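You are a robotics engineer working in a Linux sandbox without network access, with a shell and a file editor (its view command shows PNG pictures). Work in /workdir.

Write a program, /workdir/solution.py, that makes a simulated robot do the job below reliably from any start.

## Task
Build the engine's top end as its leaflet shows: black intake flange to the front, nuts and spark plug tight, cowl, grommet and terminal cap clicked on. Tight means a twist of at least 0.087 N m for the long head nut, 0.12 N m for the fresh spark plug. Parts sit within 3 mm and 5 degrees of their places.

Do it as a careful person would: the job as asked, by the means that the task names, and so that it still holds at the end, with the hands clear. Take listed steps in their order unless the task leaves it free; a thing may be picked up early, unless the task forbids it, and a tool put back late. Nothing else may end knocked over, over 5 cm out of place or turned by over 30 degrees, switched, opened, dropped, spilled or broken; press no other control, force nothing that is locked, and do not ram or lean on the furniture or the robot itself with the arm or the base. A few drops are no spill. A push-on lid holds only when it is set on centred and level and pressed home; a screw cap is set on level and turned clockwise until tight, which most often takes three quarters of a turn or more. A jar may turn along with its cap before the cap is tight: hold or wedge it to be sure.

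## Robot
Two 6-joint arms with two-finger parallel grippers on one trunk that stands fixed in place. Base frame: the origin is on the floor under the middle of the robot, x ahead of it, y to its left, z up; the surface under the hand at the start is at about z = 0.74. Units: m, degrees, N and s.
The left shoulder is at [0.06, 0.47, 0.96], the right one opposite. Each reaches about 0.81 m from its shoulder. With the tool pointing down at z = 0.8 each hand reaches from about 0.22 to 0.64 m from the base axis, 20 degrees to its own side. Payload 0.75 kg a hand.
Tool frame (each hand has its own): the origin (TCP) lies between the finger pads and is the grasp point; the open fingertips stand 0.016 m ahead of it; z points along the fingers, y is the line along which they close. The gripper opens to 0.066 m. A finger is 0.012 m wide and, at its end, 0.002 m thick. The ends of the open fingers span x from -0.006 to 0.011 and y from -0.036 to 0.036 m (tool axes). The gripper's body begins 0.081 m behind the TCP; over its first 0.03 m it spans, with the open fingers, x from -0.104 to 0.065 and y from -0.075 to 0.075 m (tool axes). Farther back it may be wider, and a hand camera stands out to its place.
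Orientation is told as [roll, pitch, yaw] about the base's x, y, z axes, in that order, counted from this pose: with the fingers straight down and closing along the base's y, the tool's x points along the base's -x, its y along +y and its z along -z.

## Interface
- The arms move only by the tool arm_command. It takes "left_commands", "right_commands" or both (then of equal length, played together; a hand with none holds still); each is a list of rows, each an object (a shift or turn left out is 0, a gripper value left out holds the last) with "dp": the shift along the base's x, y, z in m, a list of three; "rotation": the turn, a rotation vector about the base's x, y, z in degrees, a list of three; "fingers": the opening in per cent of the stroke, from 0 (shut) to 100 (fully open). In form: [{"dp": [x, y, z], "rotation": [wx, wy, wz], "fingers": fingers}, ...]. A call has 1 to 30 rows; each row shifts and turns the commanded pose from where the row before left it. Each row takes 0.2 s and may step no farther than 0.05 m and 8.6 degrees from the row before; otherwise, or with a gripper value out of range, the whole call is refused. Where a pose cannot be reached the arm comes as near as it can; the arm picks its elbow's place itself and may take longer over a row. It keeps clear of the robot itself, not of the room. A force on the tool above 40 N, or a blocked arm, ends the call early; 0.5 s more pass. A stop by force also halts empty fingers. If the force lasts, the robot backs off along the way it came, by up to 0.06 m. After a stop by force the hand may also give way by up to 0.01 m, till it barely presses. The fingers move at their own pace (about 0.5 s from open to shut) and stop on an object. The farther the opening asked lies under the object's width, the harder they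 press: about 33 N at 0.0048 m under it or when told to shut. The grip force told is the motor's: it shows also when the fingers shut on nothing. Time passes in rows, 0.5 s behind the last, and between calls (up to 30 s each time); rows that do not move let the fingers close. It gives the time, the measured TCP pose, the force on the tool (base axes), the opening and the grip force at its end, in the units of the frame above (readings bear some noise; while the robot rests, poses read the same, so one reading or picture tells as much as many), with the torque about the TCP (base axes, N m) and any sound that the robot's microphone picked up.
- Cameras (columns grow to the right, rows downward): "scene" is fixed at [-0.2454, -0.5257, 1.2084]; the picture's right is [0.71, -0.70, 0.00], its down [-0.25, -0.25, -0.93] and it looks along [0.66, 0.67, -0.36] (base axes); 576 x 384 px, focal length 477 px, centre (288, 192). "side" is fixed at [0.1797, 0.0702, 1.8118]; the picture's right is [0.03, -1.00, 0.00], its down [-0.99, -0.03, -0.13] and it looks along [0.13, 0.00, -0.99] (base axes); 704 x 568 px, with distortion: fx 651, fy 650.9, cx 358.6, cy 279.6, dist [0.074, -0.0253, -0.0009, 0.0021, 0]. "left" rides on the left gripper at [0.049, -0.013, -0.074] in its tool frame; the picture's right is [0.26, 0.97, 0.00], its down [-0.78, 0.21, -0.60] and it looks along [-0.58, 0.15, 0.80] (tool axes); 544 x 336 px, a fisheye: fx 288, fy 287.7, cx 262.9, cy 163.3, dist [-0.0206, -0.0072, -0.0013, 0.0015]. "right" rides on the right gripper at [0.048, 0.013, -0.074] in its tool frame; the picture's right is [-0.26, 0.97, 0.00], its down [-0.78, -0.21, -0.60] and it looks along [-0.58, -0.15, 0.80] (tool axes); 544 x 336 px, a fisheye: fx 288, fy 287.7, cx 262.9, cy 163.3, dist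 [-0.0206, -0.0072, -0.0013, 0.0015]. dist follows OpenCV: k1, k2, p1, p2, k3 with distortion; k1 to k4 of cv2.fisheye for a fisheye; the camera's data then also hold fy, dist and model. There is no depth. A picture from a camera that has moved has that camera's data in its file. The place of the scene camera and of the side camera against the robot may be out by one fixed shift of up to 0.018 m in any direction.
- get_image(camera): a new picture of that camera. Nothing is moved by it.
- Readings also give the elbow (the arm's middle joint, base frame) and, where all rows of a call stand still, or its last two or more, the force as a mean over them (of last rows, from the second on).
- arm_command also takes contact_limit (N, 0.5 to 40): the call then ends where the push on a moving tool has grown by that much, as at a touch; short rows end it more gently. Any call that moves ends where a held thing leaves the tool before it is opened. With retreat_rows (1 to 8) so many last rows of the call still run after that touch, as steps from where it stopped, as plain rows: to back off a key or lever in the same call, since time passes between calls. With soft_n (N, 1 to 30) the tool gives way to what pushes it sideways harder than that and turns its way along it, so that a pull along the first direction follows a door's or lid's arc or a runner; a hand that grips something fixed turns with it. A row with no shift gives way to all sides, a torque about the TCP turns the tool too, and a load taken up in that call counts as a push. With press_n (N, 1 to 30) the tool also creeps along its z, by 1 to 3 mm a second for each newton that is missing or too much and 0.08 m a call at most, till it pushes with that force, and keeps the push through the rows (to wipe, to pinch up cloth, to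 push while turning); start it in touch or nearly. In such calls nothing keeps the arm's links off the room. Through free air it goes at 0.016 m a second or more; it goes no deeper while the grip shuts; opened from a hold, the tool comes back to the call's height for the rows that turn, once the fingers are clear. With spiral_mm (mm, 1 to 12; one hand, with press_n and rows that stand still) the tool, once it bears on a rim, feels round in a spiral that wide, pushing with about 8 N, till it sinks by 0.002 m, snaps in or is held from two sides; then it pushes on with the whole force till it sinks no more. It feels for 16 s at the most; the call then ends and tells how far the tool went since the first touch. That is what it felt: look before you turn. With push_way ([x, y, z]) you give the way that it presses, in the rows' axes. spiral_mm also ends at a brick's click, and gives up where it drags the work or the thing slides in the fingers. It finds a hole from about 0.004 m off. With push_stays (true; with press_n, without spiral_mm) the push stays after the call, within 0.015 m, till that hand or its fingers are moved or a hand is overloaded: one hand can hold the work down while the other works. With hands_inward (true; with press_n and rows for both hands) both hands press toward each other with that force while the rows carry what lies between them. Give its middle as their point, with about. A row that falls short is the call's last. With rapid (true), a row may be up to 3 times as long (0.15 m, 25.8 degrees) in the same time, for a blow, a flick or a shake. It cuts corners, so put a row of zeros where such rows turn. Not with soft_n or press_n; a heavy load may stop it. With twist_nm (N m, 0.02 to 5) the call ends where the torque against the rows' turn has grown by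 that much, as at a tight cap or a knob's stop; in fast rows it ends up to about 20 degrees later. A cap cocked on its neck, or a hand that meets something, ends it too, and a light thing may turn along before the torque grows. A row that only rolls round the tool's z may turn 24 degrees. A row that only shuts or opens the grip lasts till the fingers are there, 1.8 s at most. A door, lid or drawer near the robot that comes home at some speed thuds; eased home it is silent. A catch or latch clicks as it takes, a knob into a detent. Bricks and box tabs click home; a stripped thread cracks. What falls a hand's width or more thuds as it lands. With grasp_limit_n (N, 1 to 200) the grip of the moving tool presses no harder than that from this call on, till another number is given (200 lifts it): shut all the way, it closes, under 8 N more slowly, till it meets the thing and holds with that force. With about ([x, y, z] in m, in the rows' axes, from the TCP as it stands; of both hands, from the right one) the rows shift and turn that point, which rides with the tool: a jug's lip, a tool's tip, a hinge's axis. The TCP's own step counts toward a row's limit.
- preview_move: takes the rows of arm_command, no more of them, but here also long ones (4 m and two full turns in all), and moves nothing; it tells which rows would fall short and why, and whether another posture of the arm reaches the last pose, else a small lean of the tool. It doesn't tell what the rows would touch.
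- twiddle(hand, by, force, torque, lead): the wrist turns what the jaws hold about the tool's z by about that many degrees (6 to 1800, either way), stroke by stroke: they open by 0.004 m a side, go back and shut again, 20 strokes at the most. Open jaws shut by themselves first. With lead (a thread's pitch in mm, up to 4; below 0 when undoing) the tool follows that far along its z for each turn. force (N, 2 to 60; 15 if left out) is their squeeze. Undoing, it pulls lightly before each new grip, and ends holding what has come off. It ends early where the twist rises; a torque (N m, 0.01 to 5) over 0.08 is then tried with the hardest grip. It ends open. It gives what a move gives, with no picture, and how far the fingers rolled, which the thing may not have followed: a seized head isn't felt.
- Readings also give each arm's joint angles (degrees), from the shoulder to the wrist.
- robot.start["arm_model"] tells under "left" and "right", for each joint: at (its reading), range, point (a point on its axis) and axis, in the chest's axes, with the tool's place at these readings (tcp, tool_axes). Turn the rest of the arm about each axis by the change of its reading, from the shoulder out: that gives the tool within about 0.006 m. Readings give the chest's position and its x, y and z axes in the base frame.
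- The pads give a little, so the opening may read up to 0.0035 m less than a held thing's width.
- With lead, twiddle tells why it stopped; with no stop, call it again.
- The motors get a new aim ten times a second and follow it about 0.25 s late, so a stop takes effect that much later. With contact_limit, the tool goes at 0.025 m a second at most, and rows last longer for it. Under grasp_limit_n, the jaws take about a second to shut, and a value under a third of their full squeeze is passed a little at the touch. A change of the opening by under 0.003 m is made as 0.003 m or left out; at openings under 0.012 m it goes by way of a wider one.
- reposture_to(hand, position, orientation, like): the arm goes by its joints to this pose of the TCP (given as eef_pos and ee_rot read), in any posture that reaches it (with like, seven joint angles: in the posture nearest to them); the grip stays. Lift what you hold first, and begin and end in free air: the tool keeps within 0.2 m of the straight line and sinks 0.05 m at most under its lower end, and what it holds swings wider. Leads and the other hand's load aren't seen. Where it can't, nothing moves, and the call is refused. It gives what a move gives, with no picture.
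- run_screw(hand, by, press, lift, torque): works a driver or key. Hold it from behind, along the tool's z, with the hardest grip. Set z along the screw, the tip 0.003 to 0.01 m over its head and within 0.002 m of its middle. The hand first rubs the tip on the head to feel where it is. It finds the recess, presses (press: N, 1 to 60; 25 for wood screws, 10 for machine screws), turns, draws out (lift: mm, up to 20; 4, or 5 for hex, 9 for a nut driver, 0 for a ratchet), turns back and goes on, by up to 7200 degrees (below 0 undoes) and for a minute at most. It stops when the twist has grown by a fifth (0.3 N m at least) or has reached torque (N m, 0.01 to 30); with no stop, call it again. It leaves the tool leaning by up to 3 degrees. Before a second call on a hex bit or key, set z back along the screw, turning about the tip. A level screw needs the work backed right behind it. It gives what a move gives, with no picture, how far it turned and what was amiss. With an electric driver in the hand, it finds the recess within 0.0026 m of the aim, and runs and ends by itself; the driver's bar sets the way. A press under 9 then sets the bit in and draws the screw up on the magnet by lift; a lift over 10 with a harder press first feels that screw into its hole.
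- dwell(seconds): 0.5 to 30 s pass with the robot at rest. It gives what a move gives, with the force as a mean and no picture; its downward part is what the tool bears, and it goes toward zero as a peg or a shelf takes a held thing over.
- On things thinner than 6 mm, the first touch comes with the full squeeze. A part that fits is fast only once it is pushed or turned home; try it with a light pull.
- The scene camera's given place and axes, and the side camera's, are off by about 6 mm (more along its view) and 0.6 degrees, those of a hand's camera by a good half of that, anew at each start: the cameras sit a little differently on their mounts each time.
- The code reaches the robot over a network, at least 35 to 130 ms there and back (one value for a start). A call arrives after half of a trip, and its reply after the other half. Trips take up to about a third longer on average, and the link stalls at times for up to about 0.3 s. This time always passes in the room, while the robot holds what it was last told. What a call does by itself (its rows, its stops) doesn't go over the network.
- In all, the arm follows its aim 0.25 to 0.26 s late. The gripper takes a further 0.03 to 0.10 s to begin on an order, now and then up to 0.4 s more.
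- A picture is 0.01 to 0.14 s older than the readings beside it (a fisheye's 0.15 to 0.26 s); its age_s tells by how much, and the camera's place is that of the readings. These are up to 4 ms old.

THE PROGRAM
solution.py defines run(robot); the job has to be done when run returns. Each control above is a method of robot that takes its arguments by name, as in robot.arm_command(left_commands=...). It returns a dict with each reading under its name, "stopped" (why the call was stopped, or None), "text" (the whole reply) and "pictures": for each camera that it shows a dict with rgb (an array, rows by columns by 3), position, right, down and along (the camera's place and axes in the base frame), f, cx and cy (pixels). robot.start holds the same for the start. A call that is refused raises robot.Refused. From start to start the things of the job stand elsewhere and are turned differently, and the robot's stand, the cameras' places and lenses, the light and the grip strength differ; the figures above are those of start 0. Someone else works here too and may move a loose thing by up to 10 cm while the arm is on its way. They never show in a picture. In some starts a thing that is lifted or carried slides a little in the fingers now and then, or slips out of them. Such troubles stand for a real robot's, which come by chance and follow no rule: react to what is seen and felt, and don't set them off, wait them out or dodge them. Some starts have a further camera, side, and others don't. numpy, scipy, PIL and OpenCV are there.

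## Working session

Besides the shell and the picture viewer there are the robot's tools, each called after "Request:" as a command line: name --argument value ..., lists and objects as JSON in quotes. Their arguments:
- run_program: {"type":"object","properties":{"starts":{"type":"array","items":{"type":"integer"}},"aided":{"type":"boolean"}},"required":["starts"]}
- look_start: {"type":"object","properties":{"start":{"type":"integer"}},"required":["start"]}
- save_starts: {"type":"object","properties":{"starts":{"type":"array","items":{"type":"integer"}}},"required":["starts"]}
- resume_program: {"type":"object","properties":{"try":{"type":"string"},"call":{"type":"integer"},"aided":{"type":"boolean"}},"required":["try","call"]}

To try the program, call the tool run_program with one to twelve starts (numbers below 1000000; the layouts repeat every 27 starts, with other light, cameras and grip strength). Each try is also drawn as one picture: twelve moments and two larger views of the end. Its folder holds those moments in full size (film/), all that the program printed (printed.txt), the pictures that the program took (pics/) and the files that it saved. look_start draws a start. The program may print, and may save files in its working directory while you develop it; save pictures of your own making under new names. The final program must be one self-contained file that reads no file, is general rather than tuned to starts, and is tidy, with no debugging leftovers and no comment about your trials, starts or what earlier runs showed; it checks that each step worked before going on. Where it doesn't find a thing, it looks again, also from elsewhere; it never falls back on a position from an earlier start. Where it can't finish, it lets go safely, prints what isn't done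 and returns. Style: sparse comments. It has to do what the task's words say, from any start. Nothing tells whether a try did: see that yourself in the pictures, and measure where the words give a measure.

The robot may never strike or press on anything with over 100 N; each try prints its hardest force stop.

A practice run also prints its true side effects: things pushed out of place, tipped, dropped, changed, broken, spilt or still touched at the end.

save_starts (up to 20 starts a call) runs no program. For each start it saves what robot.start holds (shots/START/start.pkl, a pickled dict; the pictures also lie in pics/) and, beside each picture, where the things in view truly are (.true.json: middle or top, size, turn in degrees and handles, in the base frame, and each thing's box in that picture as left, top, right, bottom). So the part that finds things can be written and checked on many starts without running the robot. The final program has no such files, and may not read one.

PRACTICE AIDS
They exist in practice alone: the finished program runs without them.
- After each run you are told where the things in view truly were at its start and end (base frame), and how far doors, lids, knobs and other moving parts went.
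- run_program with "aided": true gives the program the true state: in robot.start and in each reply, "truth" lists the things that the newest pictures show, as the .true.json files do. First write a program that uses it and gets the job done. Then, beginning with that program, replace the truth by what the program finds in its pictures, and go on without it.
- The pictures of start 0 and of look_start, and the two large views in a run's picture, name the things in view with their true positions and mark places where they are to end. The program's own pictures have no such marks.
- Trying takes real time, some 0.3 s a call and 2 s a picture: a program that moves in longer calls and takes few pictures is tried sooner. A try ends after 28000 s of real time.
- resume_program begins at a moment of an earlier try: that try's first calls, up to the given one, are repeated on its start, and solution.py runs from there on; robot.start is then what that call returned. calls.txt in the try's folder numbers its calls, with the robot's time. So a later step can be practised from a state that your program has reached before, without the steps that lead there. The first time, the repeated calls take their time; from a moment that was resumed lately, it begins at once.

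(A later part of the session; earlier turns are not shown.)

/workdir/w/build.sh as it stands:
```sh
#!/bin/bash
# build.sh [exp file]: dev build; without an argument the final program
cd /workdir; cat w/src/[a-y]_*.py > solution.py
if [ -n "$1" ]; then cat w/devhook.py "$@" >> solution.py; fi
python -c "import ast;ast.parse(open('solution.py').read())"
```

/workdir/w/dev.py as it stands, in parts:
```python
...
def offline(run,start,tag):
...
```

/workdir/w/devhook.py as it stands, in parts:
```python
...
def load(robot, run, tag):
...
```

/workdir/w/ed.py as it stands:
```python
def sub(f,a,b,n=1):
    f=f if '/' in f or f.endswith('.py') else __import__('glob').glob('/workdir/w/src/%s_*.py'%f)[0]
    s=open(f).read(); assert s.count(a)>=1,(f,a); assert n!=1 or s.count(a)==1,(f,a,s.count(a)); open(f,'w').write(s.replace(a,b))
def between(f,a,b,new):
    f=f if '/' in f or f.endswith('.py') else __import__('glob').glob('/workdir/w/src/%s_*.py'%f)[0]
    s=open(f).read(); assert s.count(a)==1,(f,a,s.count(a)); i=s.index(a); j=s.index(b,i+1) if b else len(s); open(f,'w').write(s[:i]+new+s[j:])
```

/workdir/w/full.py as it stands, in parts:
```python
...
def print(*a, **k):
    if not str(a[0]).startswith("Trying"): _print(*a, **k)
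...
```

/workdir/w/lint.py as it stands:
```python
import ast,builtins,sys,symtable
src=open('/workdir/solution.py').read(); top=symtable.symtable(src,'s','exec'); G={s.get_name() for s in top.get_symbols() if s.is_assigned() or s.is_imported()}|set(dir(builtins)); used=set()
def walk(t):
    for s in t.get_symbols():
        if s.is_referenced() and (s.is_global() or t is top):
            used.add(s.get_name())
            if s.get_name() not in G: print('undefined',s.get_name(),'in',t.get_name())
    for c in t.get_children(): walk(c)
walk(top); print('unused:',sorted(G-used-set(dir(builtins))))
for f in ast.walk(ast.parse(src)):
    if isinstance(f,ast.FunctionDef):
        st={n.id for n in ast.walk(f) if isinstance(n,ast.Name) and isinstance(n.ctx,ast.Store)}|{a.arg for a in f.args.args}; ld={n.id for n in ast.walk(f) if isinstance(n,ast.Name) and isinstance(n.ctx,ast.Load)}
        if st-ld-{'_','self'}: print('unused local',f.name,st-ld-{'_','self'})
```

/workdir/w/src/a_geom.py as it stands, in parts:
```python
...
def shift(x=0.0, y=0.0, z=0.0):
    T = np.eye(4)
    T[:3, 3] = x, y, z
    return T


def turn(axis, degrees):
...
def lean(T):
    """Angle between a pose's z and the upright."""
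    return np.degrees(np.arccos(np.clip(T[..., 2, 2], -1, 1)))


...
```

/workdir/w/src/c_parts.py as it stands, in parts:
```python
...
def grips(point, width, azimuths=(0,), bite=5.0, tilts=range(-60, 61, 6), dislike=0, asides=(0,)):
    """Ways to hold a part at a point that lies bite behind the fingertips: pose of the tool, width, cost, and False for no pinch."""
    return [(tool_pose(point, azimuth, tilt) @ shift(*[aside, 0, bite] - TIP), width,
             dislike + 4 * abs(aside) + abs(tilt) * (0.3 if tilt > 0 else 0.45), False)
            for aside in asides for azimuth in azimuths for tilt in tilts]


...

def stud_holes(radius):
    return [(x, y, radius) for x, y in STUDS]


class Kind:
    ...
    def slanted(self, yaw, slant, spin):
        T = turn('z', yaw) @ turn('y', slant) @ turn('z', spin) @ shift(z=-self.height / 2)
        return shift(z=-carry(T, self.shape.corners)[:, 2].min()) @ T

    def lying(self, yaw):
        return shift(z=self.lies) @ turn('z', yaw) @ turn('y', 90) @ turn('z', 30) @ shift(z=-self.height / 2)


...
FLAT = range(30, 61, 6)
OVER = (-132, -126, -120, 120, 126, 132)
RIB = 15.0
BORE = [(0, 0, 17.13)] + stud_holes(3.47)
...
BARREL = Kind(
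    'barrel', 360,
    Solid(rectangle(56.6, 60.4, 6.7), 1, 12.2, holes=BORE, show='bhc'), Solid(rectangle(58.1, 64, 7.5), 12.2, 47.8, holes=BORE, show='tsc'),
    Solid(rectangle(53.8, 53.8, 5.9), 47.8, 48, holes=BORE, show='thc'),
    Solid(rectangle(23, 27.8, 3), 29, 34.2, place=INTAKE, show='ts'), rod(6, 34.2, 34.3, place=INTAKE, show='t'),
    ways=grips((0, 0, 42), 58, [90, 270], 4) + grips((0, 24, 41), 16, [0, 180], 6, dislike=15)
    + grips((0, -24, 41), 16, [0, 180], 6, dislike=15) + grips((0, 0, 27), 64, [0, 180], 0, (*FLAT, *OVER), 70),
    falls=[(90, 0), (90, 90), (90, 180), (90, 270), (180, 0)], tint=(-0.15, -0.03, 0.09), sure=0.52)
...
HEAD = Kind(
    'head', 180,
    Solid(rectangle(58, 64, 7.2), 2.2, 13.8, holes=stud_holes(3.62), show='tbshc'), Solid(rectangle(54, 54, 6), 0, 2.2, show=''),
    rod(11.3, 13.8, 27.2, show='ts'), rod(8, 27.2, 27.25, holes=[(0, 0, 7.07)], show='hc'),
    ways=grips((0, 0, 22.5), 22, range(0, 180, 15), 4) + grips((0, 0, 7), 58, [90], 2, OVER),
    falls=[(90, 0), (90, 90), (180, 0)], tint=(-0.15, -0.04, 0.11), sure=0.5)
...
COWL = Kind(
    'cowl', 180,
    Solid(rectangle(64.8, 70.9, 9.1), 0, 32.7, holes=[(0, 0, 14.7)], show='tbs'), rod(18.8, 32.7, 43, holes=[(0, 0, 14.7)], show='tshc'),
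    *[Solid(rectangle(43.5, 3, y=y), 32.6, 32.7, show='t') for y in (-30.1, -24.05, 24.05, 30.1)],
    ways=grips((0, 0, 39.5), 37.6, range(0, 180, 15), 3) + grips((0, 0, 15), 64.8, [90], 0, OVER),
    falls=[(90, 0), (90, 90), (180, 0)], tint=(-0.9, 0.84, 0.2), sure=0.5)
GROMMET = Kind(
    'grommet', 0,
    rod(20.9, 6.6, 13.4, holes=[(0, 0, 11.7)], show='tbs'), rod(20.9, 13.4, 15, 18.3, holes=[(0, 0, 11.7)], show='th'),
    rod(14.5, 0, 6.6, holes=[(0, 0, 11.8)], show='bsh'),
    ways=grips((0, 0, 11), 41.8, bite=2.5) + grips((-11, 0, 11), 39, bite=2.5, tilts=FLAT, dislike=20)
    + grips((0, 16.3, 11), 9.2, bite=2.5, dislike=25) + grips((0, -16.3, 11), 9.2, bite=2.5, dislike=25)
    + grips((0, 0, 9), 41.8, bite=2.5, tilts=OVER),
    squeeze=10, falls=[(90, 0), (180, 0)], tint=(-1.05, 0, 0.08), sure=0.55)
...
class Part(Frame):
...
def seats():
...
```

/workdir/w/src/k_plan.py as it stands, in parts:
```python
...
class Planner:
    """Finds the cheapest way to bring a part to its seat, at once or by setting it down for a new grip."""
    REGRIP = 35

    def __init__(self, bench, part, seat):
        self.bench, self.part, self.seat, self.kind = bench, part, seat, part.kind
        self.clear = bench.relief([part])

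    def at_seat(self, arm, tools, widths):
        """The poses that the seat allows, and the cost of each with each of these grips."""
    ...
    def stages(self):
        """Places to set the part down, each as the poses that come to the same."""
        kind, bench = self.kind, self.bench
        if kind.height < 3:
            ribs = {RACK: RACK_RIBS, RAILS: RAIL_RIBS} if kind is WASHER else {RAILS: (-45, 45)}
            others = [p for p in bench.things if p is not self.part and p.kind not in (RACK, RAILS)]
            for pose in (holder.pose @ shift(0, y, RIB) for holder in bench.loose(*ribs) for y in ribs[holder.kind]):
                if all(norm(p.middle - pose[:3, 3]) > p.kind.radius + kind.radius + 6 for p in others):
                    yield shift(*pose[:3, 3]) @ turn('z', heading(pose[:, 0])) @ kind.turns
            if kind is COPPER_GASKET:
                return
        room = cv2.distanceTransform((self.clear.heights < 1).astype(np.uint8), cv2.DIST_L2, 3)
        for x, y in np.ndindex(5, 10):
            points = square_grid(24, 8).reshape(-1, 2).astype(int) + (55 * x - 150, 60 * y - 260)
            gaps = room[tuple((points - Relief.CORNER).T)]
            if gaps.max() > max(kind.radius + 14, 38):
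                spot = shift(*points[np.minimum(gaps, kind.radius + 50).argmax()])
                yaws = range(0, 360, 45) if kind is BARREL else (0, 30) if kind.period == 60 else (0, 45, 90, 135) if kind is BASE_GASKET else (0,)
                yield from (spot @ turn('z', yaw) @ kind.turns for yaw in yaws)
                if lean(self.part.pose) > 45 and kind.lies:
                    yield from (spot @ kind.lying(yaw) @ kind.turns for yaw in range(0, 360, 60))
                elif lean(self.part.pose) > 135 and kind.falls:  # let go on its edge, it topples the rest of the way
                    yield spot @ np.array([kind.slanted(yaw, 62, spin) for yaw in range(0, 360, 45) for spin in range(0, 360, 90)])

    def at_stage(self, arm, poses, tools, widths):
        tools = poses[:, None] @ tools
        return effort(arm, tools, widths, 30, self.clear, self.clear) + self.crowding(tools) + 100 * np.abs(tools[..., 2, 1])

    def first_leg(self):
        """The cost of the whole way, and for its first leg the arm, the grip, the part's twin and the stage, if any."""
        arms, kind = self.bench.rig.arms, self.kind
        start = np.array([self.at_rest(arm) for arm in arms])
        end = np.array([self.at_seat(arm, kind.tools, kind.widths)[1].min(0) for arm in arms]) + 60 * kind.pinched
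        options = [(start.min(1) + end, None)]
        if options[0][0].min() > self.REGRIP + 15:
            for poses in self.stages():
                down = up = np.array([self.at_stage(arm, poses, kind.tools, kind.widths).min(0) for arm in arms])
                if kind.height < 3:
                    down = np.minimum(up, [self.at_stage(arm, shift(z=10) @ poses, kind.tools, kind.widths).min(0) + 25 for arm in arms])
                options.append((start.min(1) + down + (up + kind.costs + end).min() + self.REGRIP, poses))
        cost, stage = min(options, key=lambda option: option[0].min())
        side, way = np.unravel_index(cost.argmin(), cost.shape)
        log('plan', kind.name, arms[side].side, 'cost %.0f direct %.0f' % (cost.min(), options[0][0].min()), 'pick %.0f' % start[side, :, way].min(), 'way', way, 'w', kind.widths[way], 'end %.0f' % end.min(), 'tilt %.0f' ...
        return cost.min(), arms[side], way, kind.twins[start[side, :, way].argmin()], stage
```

```bash
cd /workdir/w; cat > e8.py <<'E'
from ed import *
sub('c',"OVER = (-132, -126, -120, 120, 126, 132)\n","OVER = [tilt for tilt in range(-174, 181, 6) if abs(tilt) > 40]\n")
sub('c',"def stud_holes(","""def endwise(length, radius):
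    \"\"\"Ways to hold a part that lies on its side by its two ends.\"\"\"
    return [(turn('z', spin) @ shift(z=length / 2) @ turn('x', 90) @ tool, *rest) for spin in range(0, 360, 90)
            for tool, *rest in grips((0, 0, radius), length, bite=3, tilts=range(-48, 49, 12), dislike=20)]


def stud_holes(""")
sub('c',"dislike=15) + grips((0, 0, 27), 64, [0, 180], 0, (*FLAT, *OVER), 70),","dislike=15) + grips((0, 0, 25), 64, [0, 180], 0, OVER, 70) + endwise(48, 23),")
sub('c',"grips((0, 0, 7), 58, [90], 2, OVER),","grips((0, 0, 7), 58, [90], 2, OVER, 30) + endwise(13.8, 24),")
sub('c',""" + grips((0, 0, 15), 64.8, [90], 0, OVER),""",""" + grips((0, 0, 40.5), 37.6, [0, 90], 1, OVER, 20)
    + grips((0, 0, 15), 64.8, [90], 0, OVER, 90) + endwise(32.7, 31),""")
sub('c',"grips((0, 0, 9), 41.8, bite=2.5, tilts=OVER)","grips((0, 0, 8.5), 41.8, [0], 1.5, OVER, 20)")
between('k',"                if lean(self.part.pose) > 45 and kind.lies:","    def at_stage(","""                yield from (spot @ turn('z', yaw) @ T @ kind.turns for T in self.askew() for yaw in range(0, 360, 60 if kind.lies else 45))

    def askew(self):
        \"\"\"Other ways to set down a part that is not upright. One that is upside down is let go on its edge, and topples on.\"\"\"
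        kind, pose = self.kind, self.part.pose
        if lean(pose) < 45 or not (kind.lies or kind.falls):
            return []
        if kind.lies:
            return [kind.lying(0)]
        return [max(kind.falls, key=lambda T: T[2, :3] @ pose[2, :3])] + [kind.slanted(0, 72, spin) for spin in (0, 90) if lean(pose) > 135]

""")
between('k',"        if options[0][0].min() > self.REGRIP + 15:","        cost, stage = min(options","""        if options[0][0].min() > self.REGRIP + 15:
            stages = []
            for poses in self.stages():
                down = up = np.array([self.at_stage(arm, poses, kind.tools, kind.widths).min(0) for arm in arms])
                if kind.height < 3:
                    down = np.minimum(up, [self.at_stage(arm, shift(z=10) @ poses, kind.tools, kind.widths).min(0) + 25 for arm in arms])
                stages.append((down + self.REGRIP, up + kind.costs, poses))
            for _ in range(2):
                end = np.min([end] + [down + (up + end).min() + self.REGRIP for down, up, _ in stages], 0)
            options += [(start.min(1) + down + (up + end).min(), poses) for down, up, poses in stages]
""")
sub('k',"at once or by setting it down for a new grip.","at once or by setting it down for new grips.")
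E
python e8.py; cd ..; cat > w/v5.py <<'E'
exec(open('w/dev.py').read())
b=offline(52,260,'c317')
T,_=pickle.load(open('w/tip.pkl','rb')); p=Part(BARREL,shift(z=1)@T); b.things.append(p)
t=time.process_time(); Planner(b,p,b.seats[1]).first_leg(); print(time.process_time()-t)
b.things.remove(p)
for kind,i in ((BARREL,1),(HEAD,3),(COWL,13),(GROMMET,14)):
    for fall in [(90,0),(90,90),(180,0)][kind is GROMMET:]:
        q=Part(kind,shift(0,230)@kind.slanted(20,*fall)); keep=b.things; b.things=[t for t in keep if t.kind not in (kind,HEAD)]+[q]
        t=time.process_time(); print(fall,end=' '); Planner(b,q,b.seats[i]).first_leg(); b.things=keep; print('   %.0fs'%(time.process_time()-t),flush=True)
E
OMP_NUM_THREADS=1 python w/v5.py; cat /tmp/u4.txt
```

```text
plan barrel left cost 180 direct inf pick 52 way 248 w 48 end 3 tilt 90 stage [ 31. 124.  29.] lean 90
1.6110000490000003
(90, 0) plan barrel left cost 145 direct 364 pick 21 way 251 w 48 end 3 tilt 90 stage [-191.   59.   29.] lean 90
   2s
(90, 90) plan barrel left cost 94 direct inf pick 21 way 242 w 48 end 3 tilt 90 stage [-191.   59.   32.] lean 90
   2s
(180, 0) plan barrel left cost 434 direct inf pick 116 way 213 w 64 end 3 tilt 144 stage [-174.   76.   48.] lean 180
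   4s
(90, 0) plan head left cost 74 direct inf pick 21 way 312 w 13.8 end 0 tilt 90 stage [-184.   66.   29.] lean 90
   2s
(90, 90) plan head left cost 99 direct 103 pick 21 way 303 w 13.8 end 0 tilt 90 stage [-184.   66.   32.] lean 90
   2s
(180, 0) plan head left cost 180 direct inf pick 101 way 261 w 58.0 end 0 tilt 120 stage [-165.   85.   30.] lean 72
   5s
(90, 0) plan cowl left cost 77 direct inf pick 21 way 406 w 32.7 end 0 tilt 90 stage [-189.   61.   32.] lean 90
   2s
(90, 90) plan cowl left cost 102 direct 156 pick 21 way 397 w 32.7 end 0 tilt 90 stage [-174.   54.   35.] lean 90
   2s
(180, 0) plan cowl left cost 238 direct inf pick 160 way 355 w 64.8 end 0 tilt 120 stage [-160.   90.   34.] lean 72
   7s
(90, 90) plan grommet left cost 57 direct 57 pick 46 way 98 w 41.8 end 0 tilt 78 
   12s
(180, 0) plan grommet left cost 153 direct inf pick 69 way 108 w 41.8 end 0 tilt 138 stage [-71. 227.  18.] lean 72
   35s
108 19 46s 
109 19 43s 
110 19 49s  | washer [-152. -235.    7.] [-0. -0.  3.] lean 29/0
111 19 42s 
112 19 42s 
113 19 44s 
```

```bash
cd /workdir; w/build.sh w/full.py w/lab.py w/b58.py; python w/lint.py
```

```text
unused: ['TRACE', 'run', 'shots']
unused local shot {'ims', 'P'}
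unused local secure {'seat'}
```

Request:
run_program --starts '[324,325,334,338,327,328,336,342,344,330,343,346]' --aided true

```text
start 324: the program ran to its end; ended at 1284 s after 876 calls; force stops 0; side effects: none; picture: runs/058_start324/film.png
truly, at the start (base frame, m): base gasket middle [0.305, 0.3, 0.756], turned -90.0 degrees; cylinder barrel middle [0.309, 0.404, 0.764], turned -166.0 degrees; copper head gasket middle [0.304, 0.21, 0.756], turned -88.0 degrees; cylinder head middle [0.531, 0.213, 0.754], turned 114.0 degrees; head washer middle [0.281, -0.141, 0.747], turned -85.0 degrees; head washer middle [0.285, -0.173, 0.756], turned -90.0 degrees; head washer middle [0.284, -0.205, 0.747], turned -88.0 degrees; head washer middle [0.285, -0.251, 0.751], turned -88.0 degrees; long head nut middle [0.427, -0.07, 0.748], turned -81.0 degrees; long head nut middle [0.264, -0.065, 0.748], turned -127.0 degrees; long head nut middle [0.351, -0.142, 0.748], turned -102.0 degrees; long head nut middle [0.319, -0.155, 0.748], turned -92.0 degrees; fresh spark plug middle [0.415, -0.12, 0.767], turned -90.0 degrees; red cowl middle [0.45, -0.223, 0.761], turned 48.0 degrees; cowl grommet middle [0.507, -0.106, 0.747], turned -97.0 degrees; terminal cap middle [0.56, -0.138, 0.756], turned -68.0 degrees
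truly, at the end (base frame, m): base gasket middle [0.305, 0.3, 0.756], turned -90.0 degrees; cylinder barrel middle [0.437, 0.029, 0.846], turned -90.0 degrees; copper head gasket middle [0.304, 0.21, 0.756], turned -88.0 degrees; cylinder head middle [0.44, 0.03, 0.884], turned 91.0 degrees; head washer middle [0.281, -0.141, 0.747], turned -85.0 degrees; head washer middle [0.285, -0.173, 0.756], turned -90.0 degrees; head washer middle [0.284, -0.205, 0.747], turned -88.0 degrees; head washer middle [0.285, -0.251, 0.751], turned -88.0 degrees; long head nut middle [0.427, -0.07, 0.748], turned -81.0 degrees; long head nut middle [0.264, -0.065, 0.748], turned -127.0 degrees; long head nut middle [0.351, -0.142, 0.748], turned -102.0 degrees; long head nut middle [0.319, -0.155, 0.748], turned -92.0 degrees; fresh spark plug middle [0.415, -0.12, 0.767], turned -90.0 degrees; red cowl middle [0.44, 0.029, 0.897], turned 90.0 degrees; cowl grommet middle [0.44, 0.029, 0.921], turned -136.0 degrees; terminal cap middle [0.56, -0.138, 0.756], turned -68.0 degrees
done 4 t=1284 real 1769 cpu 273

start 325: the program ran to its end; ended at 892 s after 715 calls; force stops 0; side effects: none; picture: runs/058_start325/film.png
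truly, at the start (base frame, m): base gasket middle [0.305, 0.3, 0.756], turned -90.0 degrees; cylinder barrel middle [0.407, 0.168, 0.764], turned 163.0 degrees; copper head gasket middle [0.305, 0.21, 0.756], turned -90.0 degrees; cylinder head middle [0.418, 0.285, 0.754], turned -75.0 degrees; head washer middle [0.285, -0.129, 0.756], turned -90.0 degrees; head washer middle [0.282, -0.188, 0.747], turned -92.0 degrees; head washer middle [0.285, -0.217, 0.756], turned -90.0 degrees; head washer middle [0.285, -0.261, 0.756], turned -90.0 degrees; long head nut middle [0.366, -0.06, 0.745], turned -141.0 degrees; long head nut middle [0.341, -0.101, 0.748], turned -62.0 degrees; long head nut middle [0.349, -0.183, 0.748], turned -114.0 degrees; long head nut middle [0.354, -0.273, 0.745], turned 169.0 degrees; fresh spark plug middle [0.415, -0.12, 0.767], turned -90.0 degrees; red cowl middle [0.433, -0.194, 0.761], turned -93.0 degrees; cowl grommet middle [0.5, -0.08, 0.747], turned -88.0 degrees; terminal cap middle [0.463, -0.262, 0.756], turned -69.0 degrees
truly, at the end (base frame, m): base gasket middle [0.305, 0.3, 0.756], turned -90.0 degrees; cylinder barrel middle [0.437, 0.03, 0.846], turned -90.0 degrees; copper head gasket middle [0.305, 0.21, 0.756], turned -90.0 degrees; cylinder head middle [0.441, 0.029, 0.884], turned 90.0 degrees; head washer middle [0.285, -0.129, 0.756], turned -90.0 degrees; head washer middle [0.282, -0.188, 0.747], turned -92.0 degrees; head washer middle [0.285, -0.217, 0.756], turned -90.0 degrees; head washer middle [0.285, -0.261, 0.756], turned -90.0 degrees; long head nut middle [0.366, -0.06, 0.745], turned -141.0 degrees; long head nut middle [0.341, -0.101, 0.748], turned -62.0 degrees; long head nut middle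 [0.349, -0.183, 0.748], turned -114.0 degrees; long head nut middle [0.354, -0.273, 0.745], turned 169.0 degrees; fresh spark plug middle [0.415, -0.12, 0.767], turned -90.0 degrees; red cowl middle [0.441, 0.029, 0.897], turned -89.0 degrees; cowl grommet middle [0.441, 0.029, 0.921], turned -97.0 degrees; terminal cap middle [0.463, -0.262, 0.756], turned -69.0 degrees
done 4 t=892 real 1226 cpu 106

start 334: the program ran to its end; ended at 1079 s after 824 calls; force stops 0; side effects: none; picture: runs/058_start334/film.png
truly, at the start (base frame, m): base gasket middle [0.355, 0.3, 0.756], turned -90.0 degrees; cylinder barrel middle [0.458, 0.206, 0.764], turned 29.0 degrees; copper head gasket middle [0.355, 0.21, 0.756], turned -90.0 degrees; cylinder head middle [0.637, 0.314, 0.754], turned -28.0 degrees; head washer middle [0.336, -0.129, 0.756], turned -90.0 degrees; head washer middle [0.329, -0.161, 0.747], turned -91.0 degrees; head washer middle [0.335, -0.217, 0.756], turned -90.0 degrees; head washer middle [0.335, -0.261, 0.756], turned -90.0 degrees; long head nut middle [0.404, -0.016, 0.745], turned 96.0 degrees; long head nut middle [0.382, -0.167, 0.745], turned 137.0 degrees; long head nut middle [0.288, -0.209, 0.748], turned -64.0 degrees; long head nut middle [0.431, -0.275, 0.748], turned -86.0 degrees; fresh spark plug middle [0.465, -0.12, 0.767], turned -90.0 degrees; red cowl middle [0.463, -0.207, 0.761], turned -106.0 degrees; cowl grommet middle [0.527, -0.103, 0.747], turned -96.0 degrees; terminal cap middle [0.558, -0.184, 0.756], turned -70.0 degrees
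truly, at the end (base frame, m): base gasket middle [0.355, 0.3, 0.756], turned -90.0 degrees; cylinder barrel middle [0.487, 0.03, 0.846], turned -90.0 degrees; copper head gasket middle [0.355, 0.21, 0.756], turned -90.0 degrees; cylinder head middle [0.491, 0.03, 0.884], turned 90.0 degrees; head washer middle [0.336, -0.129, 0.756], turned -90.0 degrees; head washer middle [0.329, -0.161, 0.747], turned -91.0 degrees; head washer middle [0.335, -0.217, 0.756], turned -90.0 degrees; head washer middle [0.335, -0.261, 0.756], turned -90.0 degrees; long head nut middle [0.404, -0.016, 0.745], turned 96.0 degrees; long head nut middle [0.382, -0.167, 0.745], turned 137.0 degrees; long head nut middle [0.288, -0.209, 0.748], turned -64.0 degrees; long head nut middle [0.431, -0.275, 0.748], turned -86.0 degrees; fresh spark plug middle [0.465, -0.12, 0.767], turned -90.0 degrees; red cowl middle [0.491, 0.03, 0.897], turned -90.0 degrees; cowl grommet middle [0.491, 0.03, 0.921], turned 65.0 degrees; terminal cap middle [0.558, -0.184, 0.756], turned -70.0 degrees
done 4 t=1079 real 1467 cpu 129

start 338: the program ran to its end; ended at 1058 s after 779 calls; force stops 0; side effects: none; picture: runs/058_start338/film.png
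truly, at the start (base frame, m): base gasket middle [0.404, 0.345, 0.756], turned -92.0 degrees; cylinder barrel middle [0.522, 0.285, 0.764], turned -35.0 degrees; copper head gasket middle [0.402, 0.262, 0.756], turned -93.0 degrees; cylinder head middle [0.628, 0.345, 0.754], turned 104.0 degrees; head washer middle [0.385, -0.079, 0.756], turned -90.0 degrees; head washer middle [0.385, -0.123, 0.756], turned -90.0 degrees; head washer middle [0.387, -0.154, 0.747], turned -92.0 degrees; head washer middle [0.385, -0.211, 0.756], turned -90.0 degrees; long head nut middle [0.339, 0.016, 0.748], turned -126.0 degrees; long head nut middle [0.346, -0.085, 0.745], turned -104.0 degrees; long head nut middle [0.448, -0.114, 0.748], turned -71.0 degrees; long head nut middle [0.438, -0.179, 0.748], turned -96.0 degrees; fresh spark plug middle [0.515, -0.07, 0.767], turned -90.0 degrees; red cowl middle [0.54, -0.172, 0.761], turned -105.0 degrees; cowl grommet middle [0.609, -0.056, 0.747], turned 60.0 degrees; terminal cap middle [0.621, -0.143, 0.756], turned -88.0 degrees
truly, at the end (base frame, m): base gasket middle [0.404, 0.345, 0.756], turned -92.0 degrees; cylinder barrel middle [0.537, 0.08, 0.846], turned -90.0 degrees; copper head gasket middle [0.402, 0.262, 0.756], turned -93.0 degrees; cylinder head middle [0.539, 0.08, 0.884], turned 90.0 degrees; head washer middle [0.385, -0.079, 0.756], turned -90.0 degrees; head washer middle [0.385, -0.123, 0.756], turned -90.0 degrees; head washer middle [0.387, -0.154, 0.747], turned -92.0 degrees; head washer middle [0.385, -0.211, 0.756], turned -90.0 degrees; long head nut middle [0.339, 0.016, 0.748], turned -126.0 degrees; long head nut middle [0.346, -0.085, 0.745], turned -104.0 degrees; long head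 nut middle [0.448, -0.114, 0.748], turned -71.0 degrees; long head nut middle [0.438, -0.179, 0.748], turned -96.0 degrees; fresh spark plug middle [0.515, -0.07, 0.767], turned -90.0 degrees; red cowl middle [0.539, 0.08, 0.897], turned 90.0 degrees; cowl grommet middle [0.539, 0.08, 0.921], turned 45.0 degrees; terminal cap middle [0.621, -0.143, 0.756], turned -88.0 degrees
done 4 t=1058 real 1447 cpu 136

start 327: the program ran to its end; ended at 1897 s after 1276 calls; force stops 0; side effects: none; picture: runs/058_start327/film.png
truly, at the start (base frame, m): base gasket middle [0.305, 0.3, 0.756], turned -90.0 degrees; cylinder barrel middle [0.408, 0.139, 0.764], turned -94.0 degrees; copper head gasket middle [0.305, 0.21, 0.756], turned -90.0 degrees; cylinder head middle [0.504, 0.331, 0.754], turned -72.0 degrees; head washer middle [0.285, -0.129, 0.756], turned -90.0 degrees; head washer middle [0.285, -0.173, 0.756], turned -90.0 degrees; head washer middle [0.284, -0.23, 0.747], turned -76.0 degrees; head washer middle [0.285, -0.261, 0.756], turned -90.0 degrees; long head nut middle [0.369, -0.14, 0.748], turned -85.0 degrees; long head nut middle [0.349, -0.182, 0.745], turned 177.0 degrees; long head nut middle [0.424, -0.178, 0.748], turned -92.0 degrees; long head nut middle [0.225, -0.141, 0.748], turned -91.0 degrees; fresh spark plug middle [0.415, -0.12, 0.767], turned -90.0 degrees; red cowl middle [0.445, -0.248, 0.761], turned -81.0 degrees; cowl grommet middle [0.537, -0.063, 0.747], turned -108.0 degrees; terminal cap middle [0.63, -0.148, 0.749], turned 27.0 degrees
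truly, at the end (base frame, m): base gasket middle [0.305, 0.3, 0.756], turned -90.0 degrees; cylinder barrel middle [0.437, 0.03, 0.846], turned -90.0 degrees; copper head gasket middle [0.305, 0.21, 0.756], turned -90.0 degrees; cylinder head middle [0.44, 0.031, 0.884], turned -90.0 degrees; head washer middle [0.288, -0.129, 0.756], turned -83.0 degrees; head washer middle [0.42, 0.05, 0.885], turned 94.0 degrees; head washer middle [0.284, -0.23, 0.747], turned -76.0 degrees; head washer middle [0.288, -0.173, 0.756], turned -136.0 degrees; long head nut middle [0.36, -0.272, 0.745], turned 139.0 degrees; long head nut middle [0.42, 0.01, 0.902], turned 168.0 degrees; long head nut middle [0.46, 0.01, 0.902], turned 15.0 degrees; long head nut middle [0.343, -0.026, 0.745], turned -57.0 degrees; fresh spark plug middle [0.44, 0.031, 0.917], turned -164.0 degrees; red cowl middle [0.452, -0.247, 0.773], turned -106.0 degrees; cowl grommet middle [0.537, -0.063, 0.747], turned -108.0 degrees; terminal cap middle [0.44, 0.031, 0.942], turned -172.0 degrees
done 7 t=1897 real 2347 cpu 334

start 328: the program ran to its end; ended at 1525 s after 1111 calls; force stops 0; side effects: top end boot is still touched; picture: runs/058_start328/film.png
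truly, at the start (base frame, m): base gasket middle [0.355, 0.25, 0.756], turned -90.0 degrees; cylinder barrel middle [0.488, 0.148, 0.764], turned 98.0 degrees; copper head gasket middle [0.355, 0.16, 0.756], turned -90.0 degrees; cylinder head middle [0.484, 0.265, 0.754], turned -14.0 degrees; head washer middle [0.335, -0.179, 0.756], turned -90.0 degrees; head washer middle [0.335, -0.223, 0.756], turned -90.0 degrees; head washer middle [0.335, -0.267, 0.756], turned -90.0 degrees; head washer middle [0.335, -0.311, 0.756], turned -90.0 degrees; long head nut middle [0.518, -0.12, 0.745], turned 139.0 degrees; long head nut middle [0.512, -0.195, 0.748], turned -96.0 degrees; long head nut middle [0.294, -0.261, 0.748], turned -53.0 degrees; long head nut middle [0.283, -0.204, 0.748], turned -72.0 degrees; fresh spark plug middle [0.465, -0.17, 0.767], turned -90.0 degrees; red cowl middle [0.49, -0.285, 0.761], turned -126.0 degrees; cowl grommet middle [0.609, -0.062, 0.747], turned -76.0 degrees; terminal cap middle [0.571, -0.293, 0.756], turned -119.0 degrees
truly, at the end (base frame, m): 
done 7 t=1525 real 1948 cpu 168

start 336: the program ran to its end; ended at 1714 s after 1247 calls; force stops 0; side effects: none; picture: runs/058_start336/film.png
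truly, at the start (base frame, m): base gasket middle [0.355, 0.3, 0.756], turned -90.0 degrees; cylinder barrel middle [0.446, 0.32, 0.764], turned 69.0 degrees; copper head gasket middle [0.355, 0.21, 0.756], turned -90.0 degrees; cylinder head middle [0.477, 0.185, 0.754], turned -100.0 degrees; head washer middle [0.335, -0.129, 0.756], turned -90.0 degrees; head washer middle [0.333, -0.186, 0.747], turned -92.0 degrees; head washer middle [0.335, -0.217, 0.756], turned -90.0 degrees; head washer middle [0.335, -0.261, 0.756], turned -90.0 degrees; long head nut middle [0.415, -0.042, 0.745], turned -21.0 degrees; long head nut middle [0.359, -0.087, 0.748], turned -54.0 degrees; long head nut middle [0.298, -0.144, 0.748], turned -95.0 degrees; long head nut middle [0.401, -0.24, 0.745], turned 37.0 degrees; fresh spark plug middle [0.465, -0.12, 0.767], turned -90.0 degrees; red cowl middle [0.468, -0.237, 0.761], turned -80.0 degrees; cowl grommet middle [0.565, -0.083, 0.747], turned -71.0 degrees; terminal cap middle [0.629, -0.158, 0.756], turned -119.0 degrees
truly, at the end (base frame, m): 
done 7 t=1714 real 2356 cpu 245

start 342: the program ran to its end; ended at 1983 s after 1494 calls; force stops 0; side effects: none; picture: runs/058_start342/film.png
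truly, at the start (base frame, m): base gasket middle [0.354, 0.244, 0.756], turned -82.0 degrees; cylinder barrel middle [0.398, -0.03, 0.764], turned 33.0 degrees; copper head gasket middle [0.359, 0.157, 0.756], turned -89.0 degrees; cylinder head middle [0.559, 0.223, 0.754], turned 85.0 degrees; head washer middle [0.328, -0.179, 0.756], turned -89.0 degrees; head washer middle [0.335, -0.223, 0.756], turned -90.0 degrees; head washer middle [0.336, -0.267, 0.756], turned -88.0 degrees; head washer middle [0.335, -0.311, 0.756], turned -90.0 degrees; long head nut middle [0.448, -0.122, 0.748], turned -94.0 degrees; long head nut middle [0.411, -0.225, 0.745], turned 99.0 degrees; long head nut middle [0.493, -0.138, 0.748], turned -129.0 degrees; long head nut middle [0.424, -0.32, 0.748], turned -68.0 degrees; fresh spark plug middle [0.465, -0.17, 0.767], turned -90.0 degrees; red cowl middle [0.512, -0.269, 0.761], turned -148.0 degrees; cowl grommet middle [0.604, -0.12, 0.747], turned 66.0 degrees; terminal cap middle [0.54, -0.134, 0.749], turned 175.0 degrees
truly, at the end (base frame, m): base gasket middle [0.354, 0.244, 0.756], turned -82.0 degrees; cylinder barrel middle [0.487, -0.021, 0.846], turned -90.0 degrees; copper head gasket middle [0.359, 0.157, 0.756], turned -89.0 degrees; cylinder head middle [0.49, -0.02, 0.884], turned 89.0 degrees; head washer middle [0.47, 0.0, 0.885], turned 98.0 degrees; head washer middle [0.497, -0.117, 0.741], turned -133.0 degrees; head washer middle [0.337, -0.219, 0.756], turned -125.0 degrees; head washer middle [0.411, -0.139, 0.741], turned 168.0 degrees; long head nut middle [0.448, -0.122, 0.748], turned -94.0 degrees; long head nut middle [0.411, -0.225, 0.745], turned 99.0 degrees; long head nut middle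 [0.47, -0.04, 0.902], turned -134.0 degrees; long head nut middle [0.467, -0.11, 0.745], turned -97.0 degrees; fresh spark plug middle [0.49, -0.02, 0.917], turned -75.0 degrees; red cowl middle [0.502, -0.269, 0.761], turned -172.0 degrees; cowl grommet middle [0.604, -0.12, 0.747], turned 66.0 degrees; terminal cap middle [0.496, 0.263, 0.749], turned -1.0 degrees
done 5 t=1983 real 2311 cpu 218

start 344: the program ran to its end; ended at 1720 s after 1269 calls; force stops 0; side effects: none; picture: runs/058_start344/film.png
truly, at the start (base frame, m): base gasket middle [0.405, 0.3, 0.756], turned -90.0 degrees; cylinder barrel middle [0.63, 0.172, 0.764], turned -150.0 degrees; copper head gasket middle [0.405, 0.21, 0.756], turned -90.0 degrees; cylinder head middle [0.524, 0.195, 0.754], turned -81.0 degrees; head washer middle [0.385, -0.129, 0.756], turned -90.0 degrees; head washer middle [0.385, -0.173, 0.756], turned -90.0 degrees; head washer middle [0.386, -0.204, 0.747], turned -80.0 degrees; head washer middle [0.385, -0.261, 0.756], turned -90.0 degrees; long head nut middle [0.496, -0.064, 0.745], turned -139.0 degrees; long head nut middle [0.425, -0.186, 0.745], turned 119.0 degrees; long head nut middle [0.436, -0.151, 0.748], turned -64.0 degrees; long head nut middle [0.351, -0.162, 0.748], turned -89.0 degrees; fresh spark plug middle [0.515, -0.12, 0.767], turned -90.0 degrees; red cowl middle [0.509, -0.191, 0.761], turned -108.0 degrees; cowl grommet middle [0.671, -0.139, 0.747], turned -96.0 degrees; terminal cap middle [0.583, -0.148, 0.756], turned -60.0 degrees
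truly, at the end (base frame, m): base gasket middle [0.405, 0.3, 0.756], turned -90.0 degrees; cylinder barrel middle [0.537, 0.031, 0.846], turned -90.0 degrees; copper head gasket middle [0.405, 0.21, 0.756], turned -90.0 degrees; cylinder head middle [0.541, 0.03, 0.884], turned -90.0 degrees; head washer middle [0.56, 0.05, 0.885], turned -60.0 degrees; head washer middle [0.388, -0.016, 0.741], turned -69.0 degrees; head washer middle [0.433, -0.027, 0.741], turned -152.0 degrees; head washer middle [0.56, 0.05, 0.886], turned -36.0 degrees; long head nut middle [0.52, 0.01, 0.902], turned -135.0 degrees; long head nut middle [0.636, -0.055, 0.745], turned -93.0 degrees; long head nut middle [0.516, -0.065, 0.745], turned -1.0 degrees; long head nut middle [0.56, 0.01, 0.902], turned -16.0 degrees; fresh spark plug middle [0.541, 0.03, 0.917], turned 106.0 degrees; red cowl middle [0.509, -0.191, 0.761], turned -108.0 degrees; cowl grommet middle [0.671, -0.139, 0.747], turned -96.0 degrees; terminal cap middle [0.552, -0.378, 0.749], turned 21.0 degrees
done 6 t=1720 real 2095 cpu 251

start 330: the program ran to its end; ended at 624 s after 576 calls; force stops 3, the hardest at 66 N; side effects: none; picture: runs/058_start330/film.png
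truly, at the start (base frame, m): base gasket middle [0.306, 0.257, 0.756], turned -88.0 degrees; cylinder barrel middle [0.534, 0.265, 0.764], turned -66.0 degrees; copper head gasket middle [0.305, 0.16, 0.756], turned -90.0 degrees; cylinder head middle [0.424, 0.289, 0.754], turned 166.0 degrees; head washer middle [0.285, -0.179, 0.756], turned -90.0 degrees; head washer middle [0.288, -0.21, 0.747], turned -88.0 degrees; head washer middle [0.286, -0.252, 0.747], turned -89.0 degrees; head washer middle [0.285, -0.296, 0.747], turned -77.0 degrees; long head nut middle [0.233, -0.061, 0.748], turned -127.0 degrees; long head nut middle [0.33, -0.17, 0.748], turned -79.0 degrees; long head nut middle [0.365, -0.179, 0.748], turned -85.0 degrees; long head nut middle [0.335, -0.29, 0.745], turned -144.0 degrees; fresh spark plug middle [0.415, -0.17, 0.767], turned -90.0 degrees; red cowl middle [0.416, -0.27, 0.761], turned -142.0 degrees; cowl grommet middle [0.527, -0.171, 0.747], turned -83.0 degrees; terminal cap middle [0.553, -0.264, 0.756], turned -97.0 degrees
truly, at the end (base frame, m): base gasket middle [0.306, 0.257, 0.756], turned -88.0 degrees; cylinder barrel middle [0.534, 0.265, 0.764], turned -66.0 degrees; copper head gasket middle [0.43, 0.126, 0.741], turned 166.0 degrees; cylinder head middle [0.424, 0.289, 0.754], turned 166.0 degrees; head washer middle [0.285, -0.179, 0.756], turned -90.0 degrees; head washer middle [0.288, -0.21, 0.747], turned -88.0 degrees; head washer middle [0.286, -0.252, 0.747], turned -89.0 degrees; head washer middle [0.285, -0.296, 0.747], turned -77.0 degrees; long head nut middle [0.233, -0.061, 0.748], turned -127.0 degrees; long head nut middle [0.33, -0.17, 0.748], turned -79.0 degrees; long head nut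 middle [0.365, -0.179, 0.748], turned -85.0 degrees; long head nut middle [0.335, -0.29, 0.745], turned -144.0 degrees; fresh spark plug middle [0.415, -0.17, 0.767], turned -90.0 degrees; red cowl middle [0.416, -0.27, 0.761], turned -142.0 degrees; cowl grommet middle [0.527, -0.171, 0.747], turned -83.0 degrees; terminal cap middle [0.553, -0.264, 0.756], turned -97.0 degrees
done 0 t=624 real 895 cpu 67

start 343: the program ran to its end; ended at 648 s after 559 calls; force stops 0; side effects: none; picture: runs/058_start343/film.png
truly, at the start (base frame, m): base gasket middle [0.355, 0.3, 0.756], turned -90.0 degrees; cylinder barrel middle [0.541, 0.163, 0.764], turned -130.0 degrees; copper head gasket middle [0.355, 0.21, 0.756], turned -90.0 degrees; cylinder head middle [0.474, 0.263, 0.754], turned -71.0 degrees; head washer middle [0.335, -0.129, 0.756], turned -90.0 degrees; head washer middle [0.331, -0.161, 0.747], turned -90.0 degrees; head washer middle [0.335, -0.217, 0.756], turned -90.0 degrees; head washer middle [0.335, -0.261, 0.756], turned -90.0 degrees; long head nut middle [0.416, -0.145, 0.748], turned -100.0 degrees; long head nut middle [0.432, -0.061, 0.748], turned -66.0 degrees; long head nut middle [0.278, -0.113, 0.748], turned -68.0 degrees; long head nut middle [0.394, -0.213, 0.748], turned -57.0 degrees; fresh spark plug middle [0.465, -0.12, 0.767], turned -90.0 degrees; red cowl middle [0.475, -0.247, 0.761], turned -102.0 degrees; cowl grommet middle [0.538, -0.134, 0.747], turned -65.0 degrees; terminal cap middle [0.569, -0.252, 0.756], turned -57.0 degrees
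truly, at the end (base frame, m): base gasket middle [0.355, 0.3, 0.756], turned -90.0 degrees; cylinder barrel middle [0.571, 0.201, 0.764], turned -132.0 degrees; copper head gasket middle [0.435, 0.152, 0.741], turned -38.0 degrees; cylinder head middle [0.474, 0.263, 0.754], turned -71.0 degrees; head washer middle [0.335, -0.129, 0.756], turned -90.0 degrees; head washer middle [0.331, -0.161, 0.747], turned -90.0 degrees; head washer middle [0.335, -0.217, 0.756], turned -90.0 degrees; head washer middle [0.335, -0.261, 0.756], turned -90.0 degrees; long head nut middle [0.416, -0.145, 0.748], turned -100.0 degrees; long head nut middle [0.432, -0.061, 0.748], turned -66.0 degrees; long head nut middle [0.278, -0.113, 0.748], turned -68.0 degrees; long head nut middle [0.394, -0.213, 0.748], turned -57.0 degrees; fresh spark plug middle [0.465, -0.12, 0.767], turned -90.0 degrees; red cowl middle [0.475, -0.247, 0.761], turned -102.0 degrees; cowl grommet middle [0.538, -0.134, 0.747], turned -65.0 degrees; terminal cap middle [0.569, -0.252, 0.756], turned -57.0 degrees
done 0 t=648 real 916 cpu 65

start 346: the program ran to its end; ended at 962 s after 827 calls; force stops 0; side effects: none; picture: runs/058_start346/film.png
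truly, at the start (base frame, m): base gasket middle [0.354, 0.252, 0.756], turned -90.0 degrees; cylinder barrel middle [0.404, -0.078, 0.764], turned 86.0 degrees; copper head gasket middle [0.355, 0.16, 0.756], turned -90.0 degrees; cylinder head middle [0.533, 0.304, 0.754], turned 23.0 degrees; head washer middle [0.335, -0.179, 0.756], turned -90.0 degrees; head washer middle [0.339, -0.237, 0.747], turned -88.0 degrees; head washer middle [0.335, -0.267, 0.756], turned -90.0 degrees; head washer middle [0.335, -0.311, 0.756], turned -90.0 degrees; long head nut middle [0.464, -0.115, 0.748], turned -68.0 degrees; long head nut middle [0.377, -0.208, 0.745], turned -97.0 degrees; long head nut middle [0.278, -0.184, 0.748], turned -83.0 degrees; long head nut middle [0.378, -0.288, 0.748], turned -62.0 degrees; fresh spark plug middle [0.465, -0.17, 0.767], turned -90.0 degrees; red cowl middle [0.461, -0.268, 0.761], turned -100.0 degrees; cowl grommet middle [0.566, -0.197, 0.747], turned -118.0 degrees; terminal cap middle [0.695, -0.232, 0.756], turned -57.0 degrees
truly, at the end (base frame, m): base gasket middle [0.489, -0.02, 0.823], turned -90.0 degrees; cylinder barrel middle [0.404, -0.078, 0.764], turned 86.0 degrees; copper head gasket middle [0.495, 0.188, 0.741], turned -77.0 degrees; cylinder head middle [0.533, 0.304, 0.754], turned 23.0 degrees; head washer middle [0.335, -0.179, 0.756], turned -90.0 degrees; head washer middle [0.339, -0.237, 0.747], turned -88.0 degrees; head washer middle [0.335, -0.267, 0.756], turned -90.0 degrees; head washer middle [0.335, -0.311, 0.756], turned -90.0 degrees; long head nut middle [0.464, -0.115, 0.748], turned -68.0 degrees; long head nut middle [0.377, -0.208, 0.745], turned -97.0 degrees; long head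 nut middle [0.278, -0.184, 0.748], turned -83.0 degrees; long head nut middle [0.378, -0.288, 0.748], turned -62.0 degrees; fresh spark plug middle [0.465, -0.17, 0.767], turned -90.0 degrees; red cowl middle [0.461, -0.268, 0.761], turned -100.0 degrees; cowl grommet middle [0.566, -0.197, 0.747], turned -118.0 degrees; terminal cap middle [0.695, -0.232, 0.756], turned -57.0 degrees
done 1 t=962 real 1200 cpu 80
```

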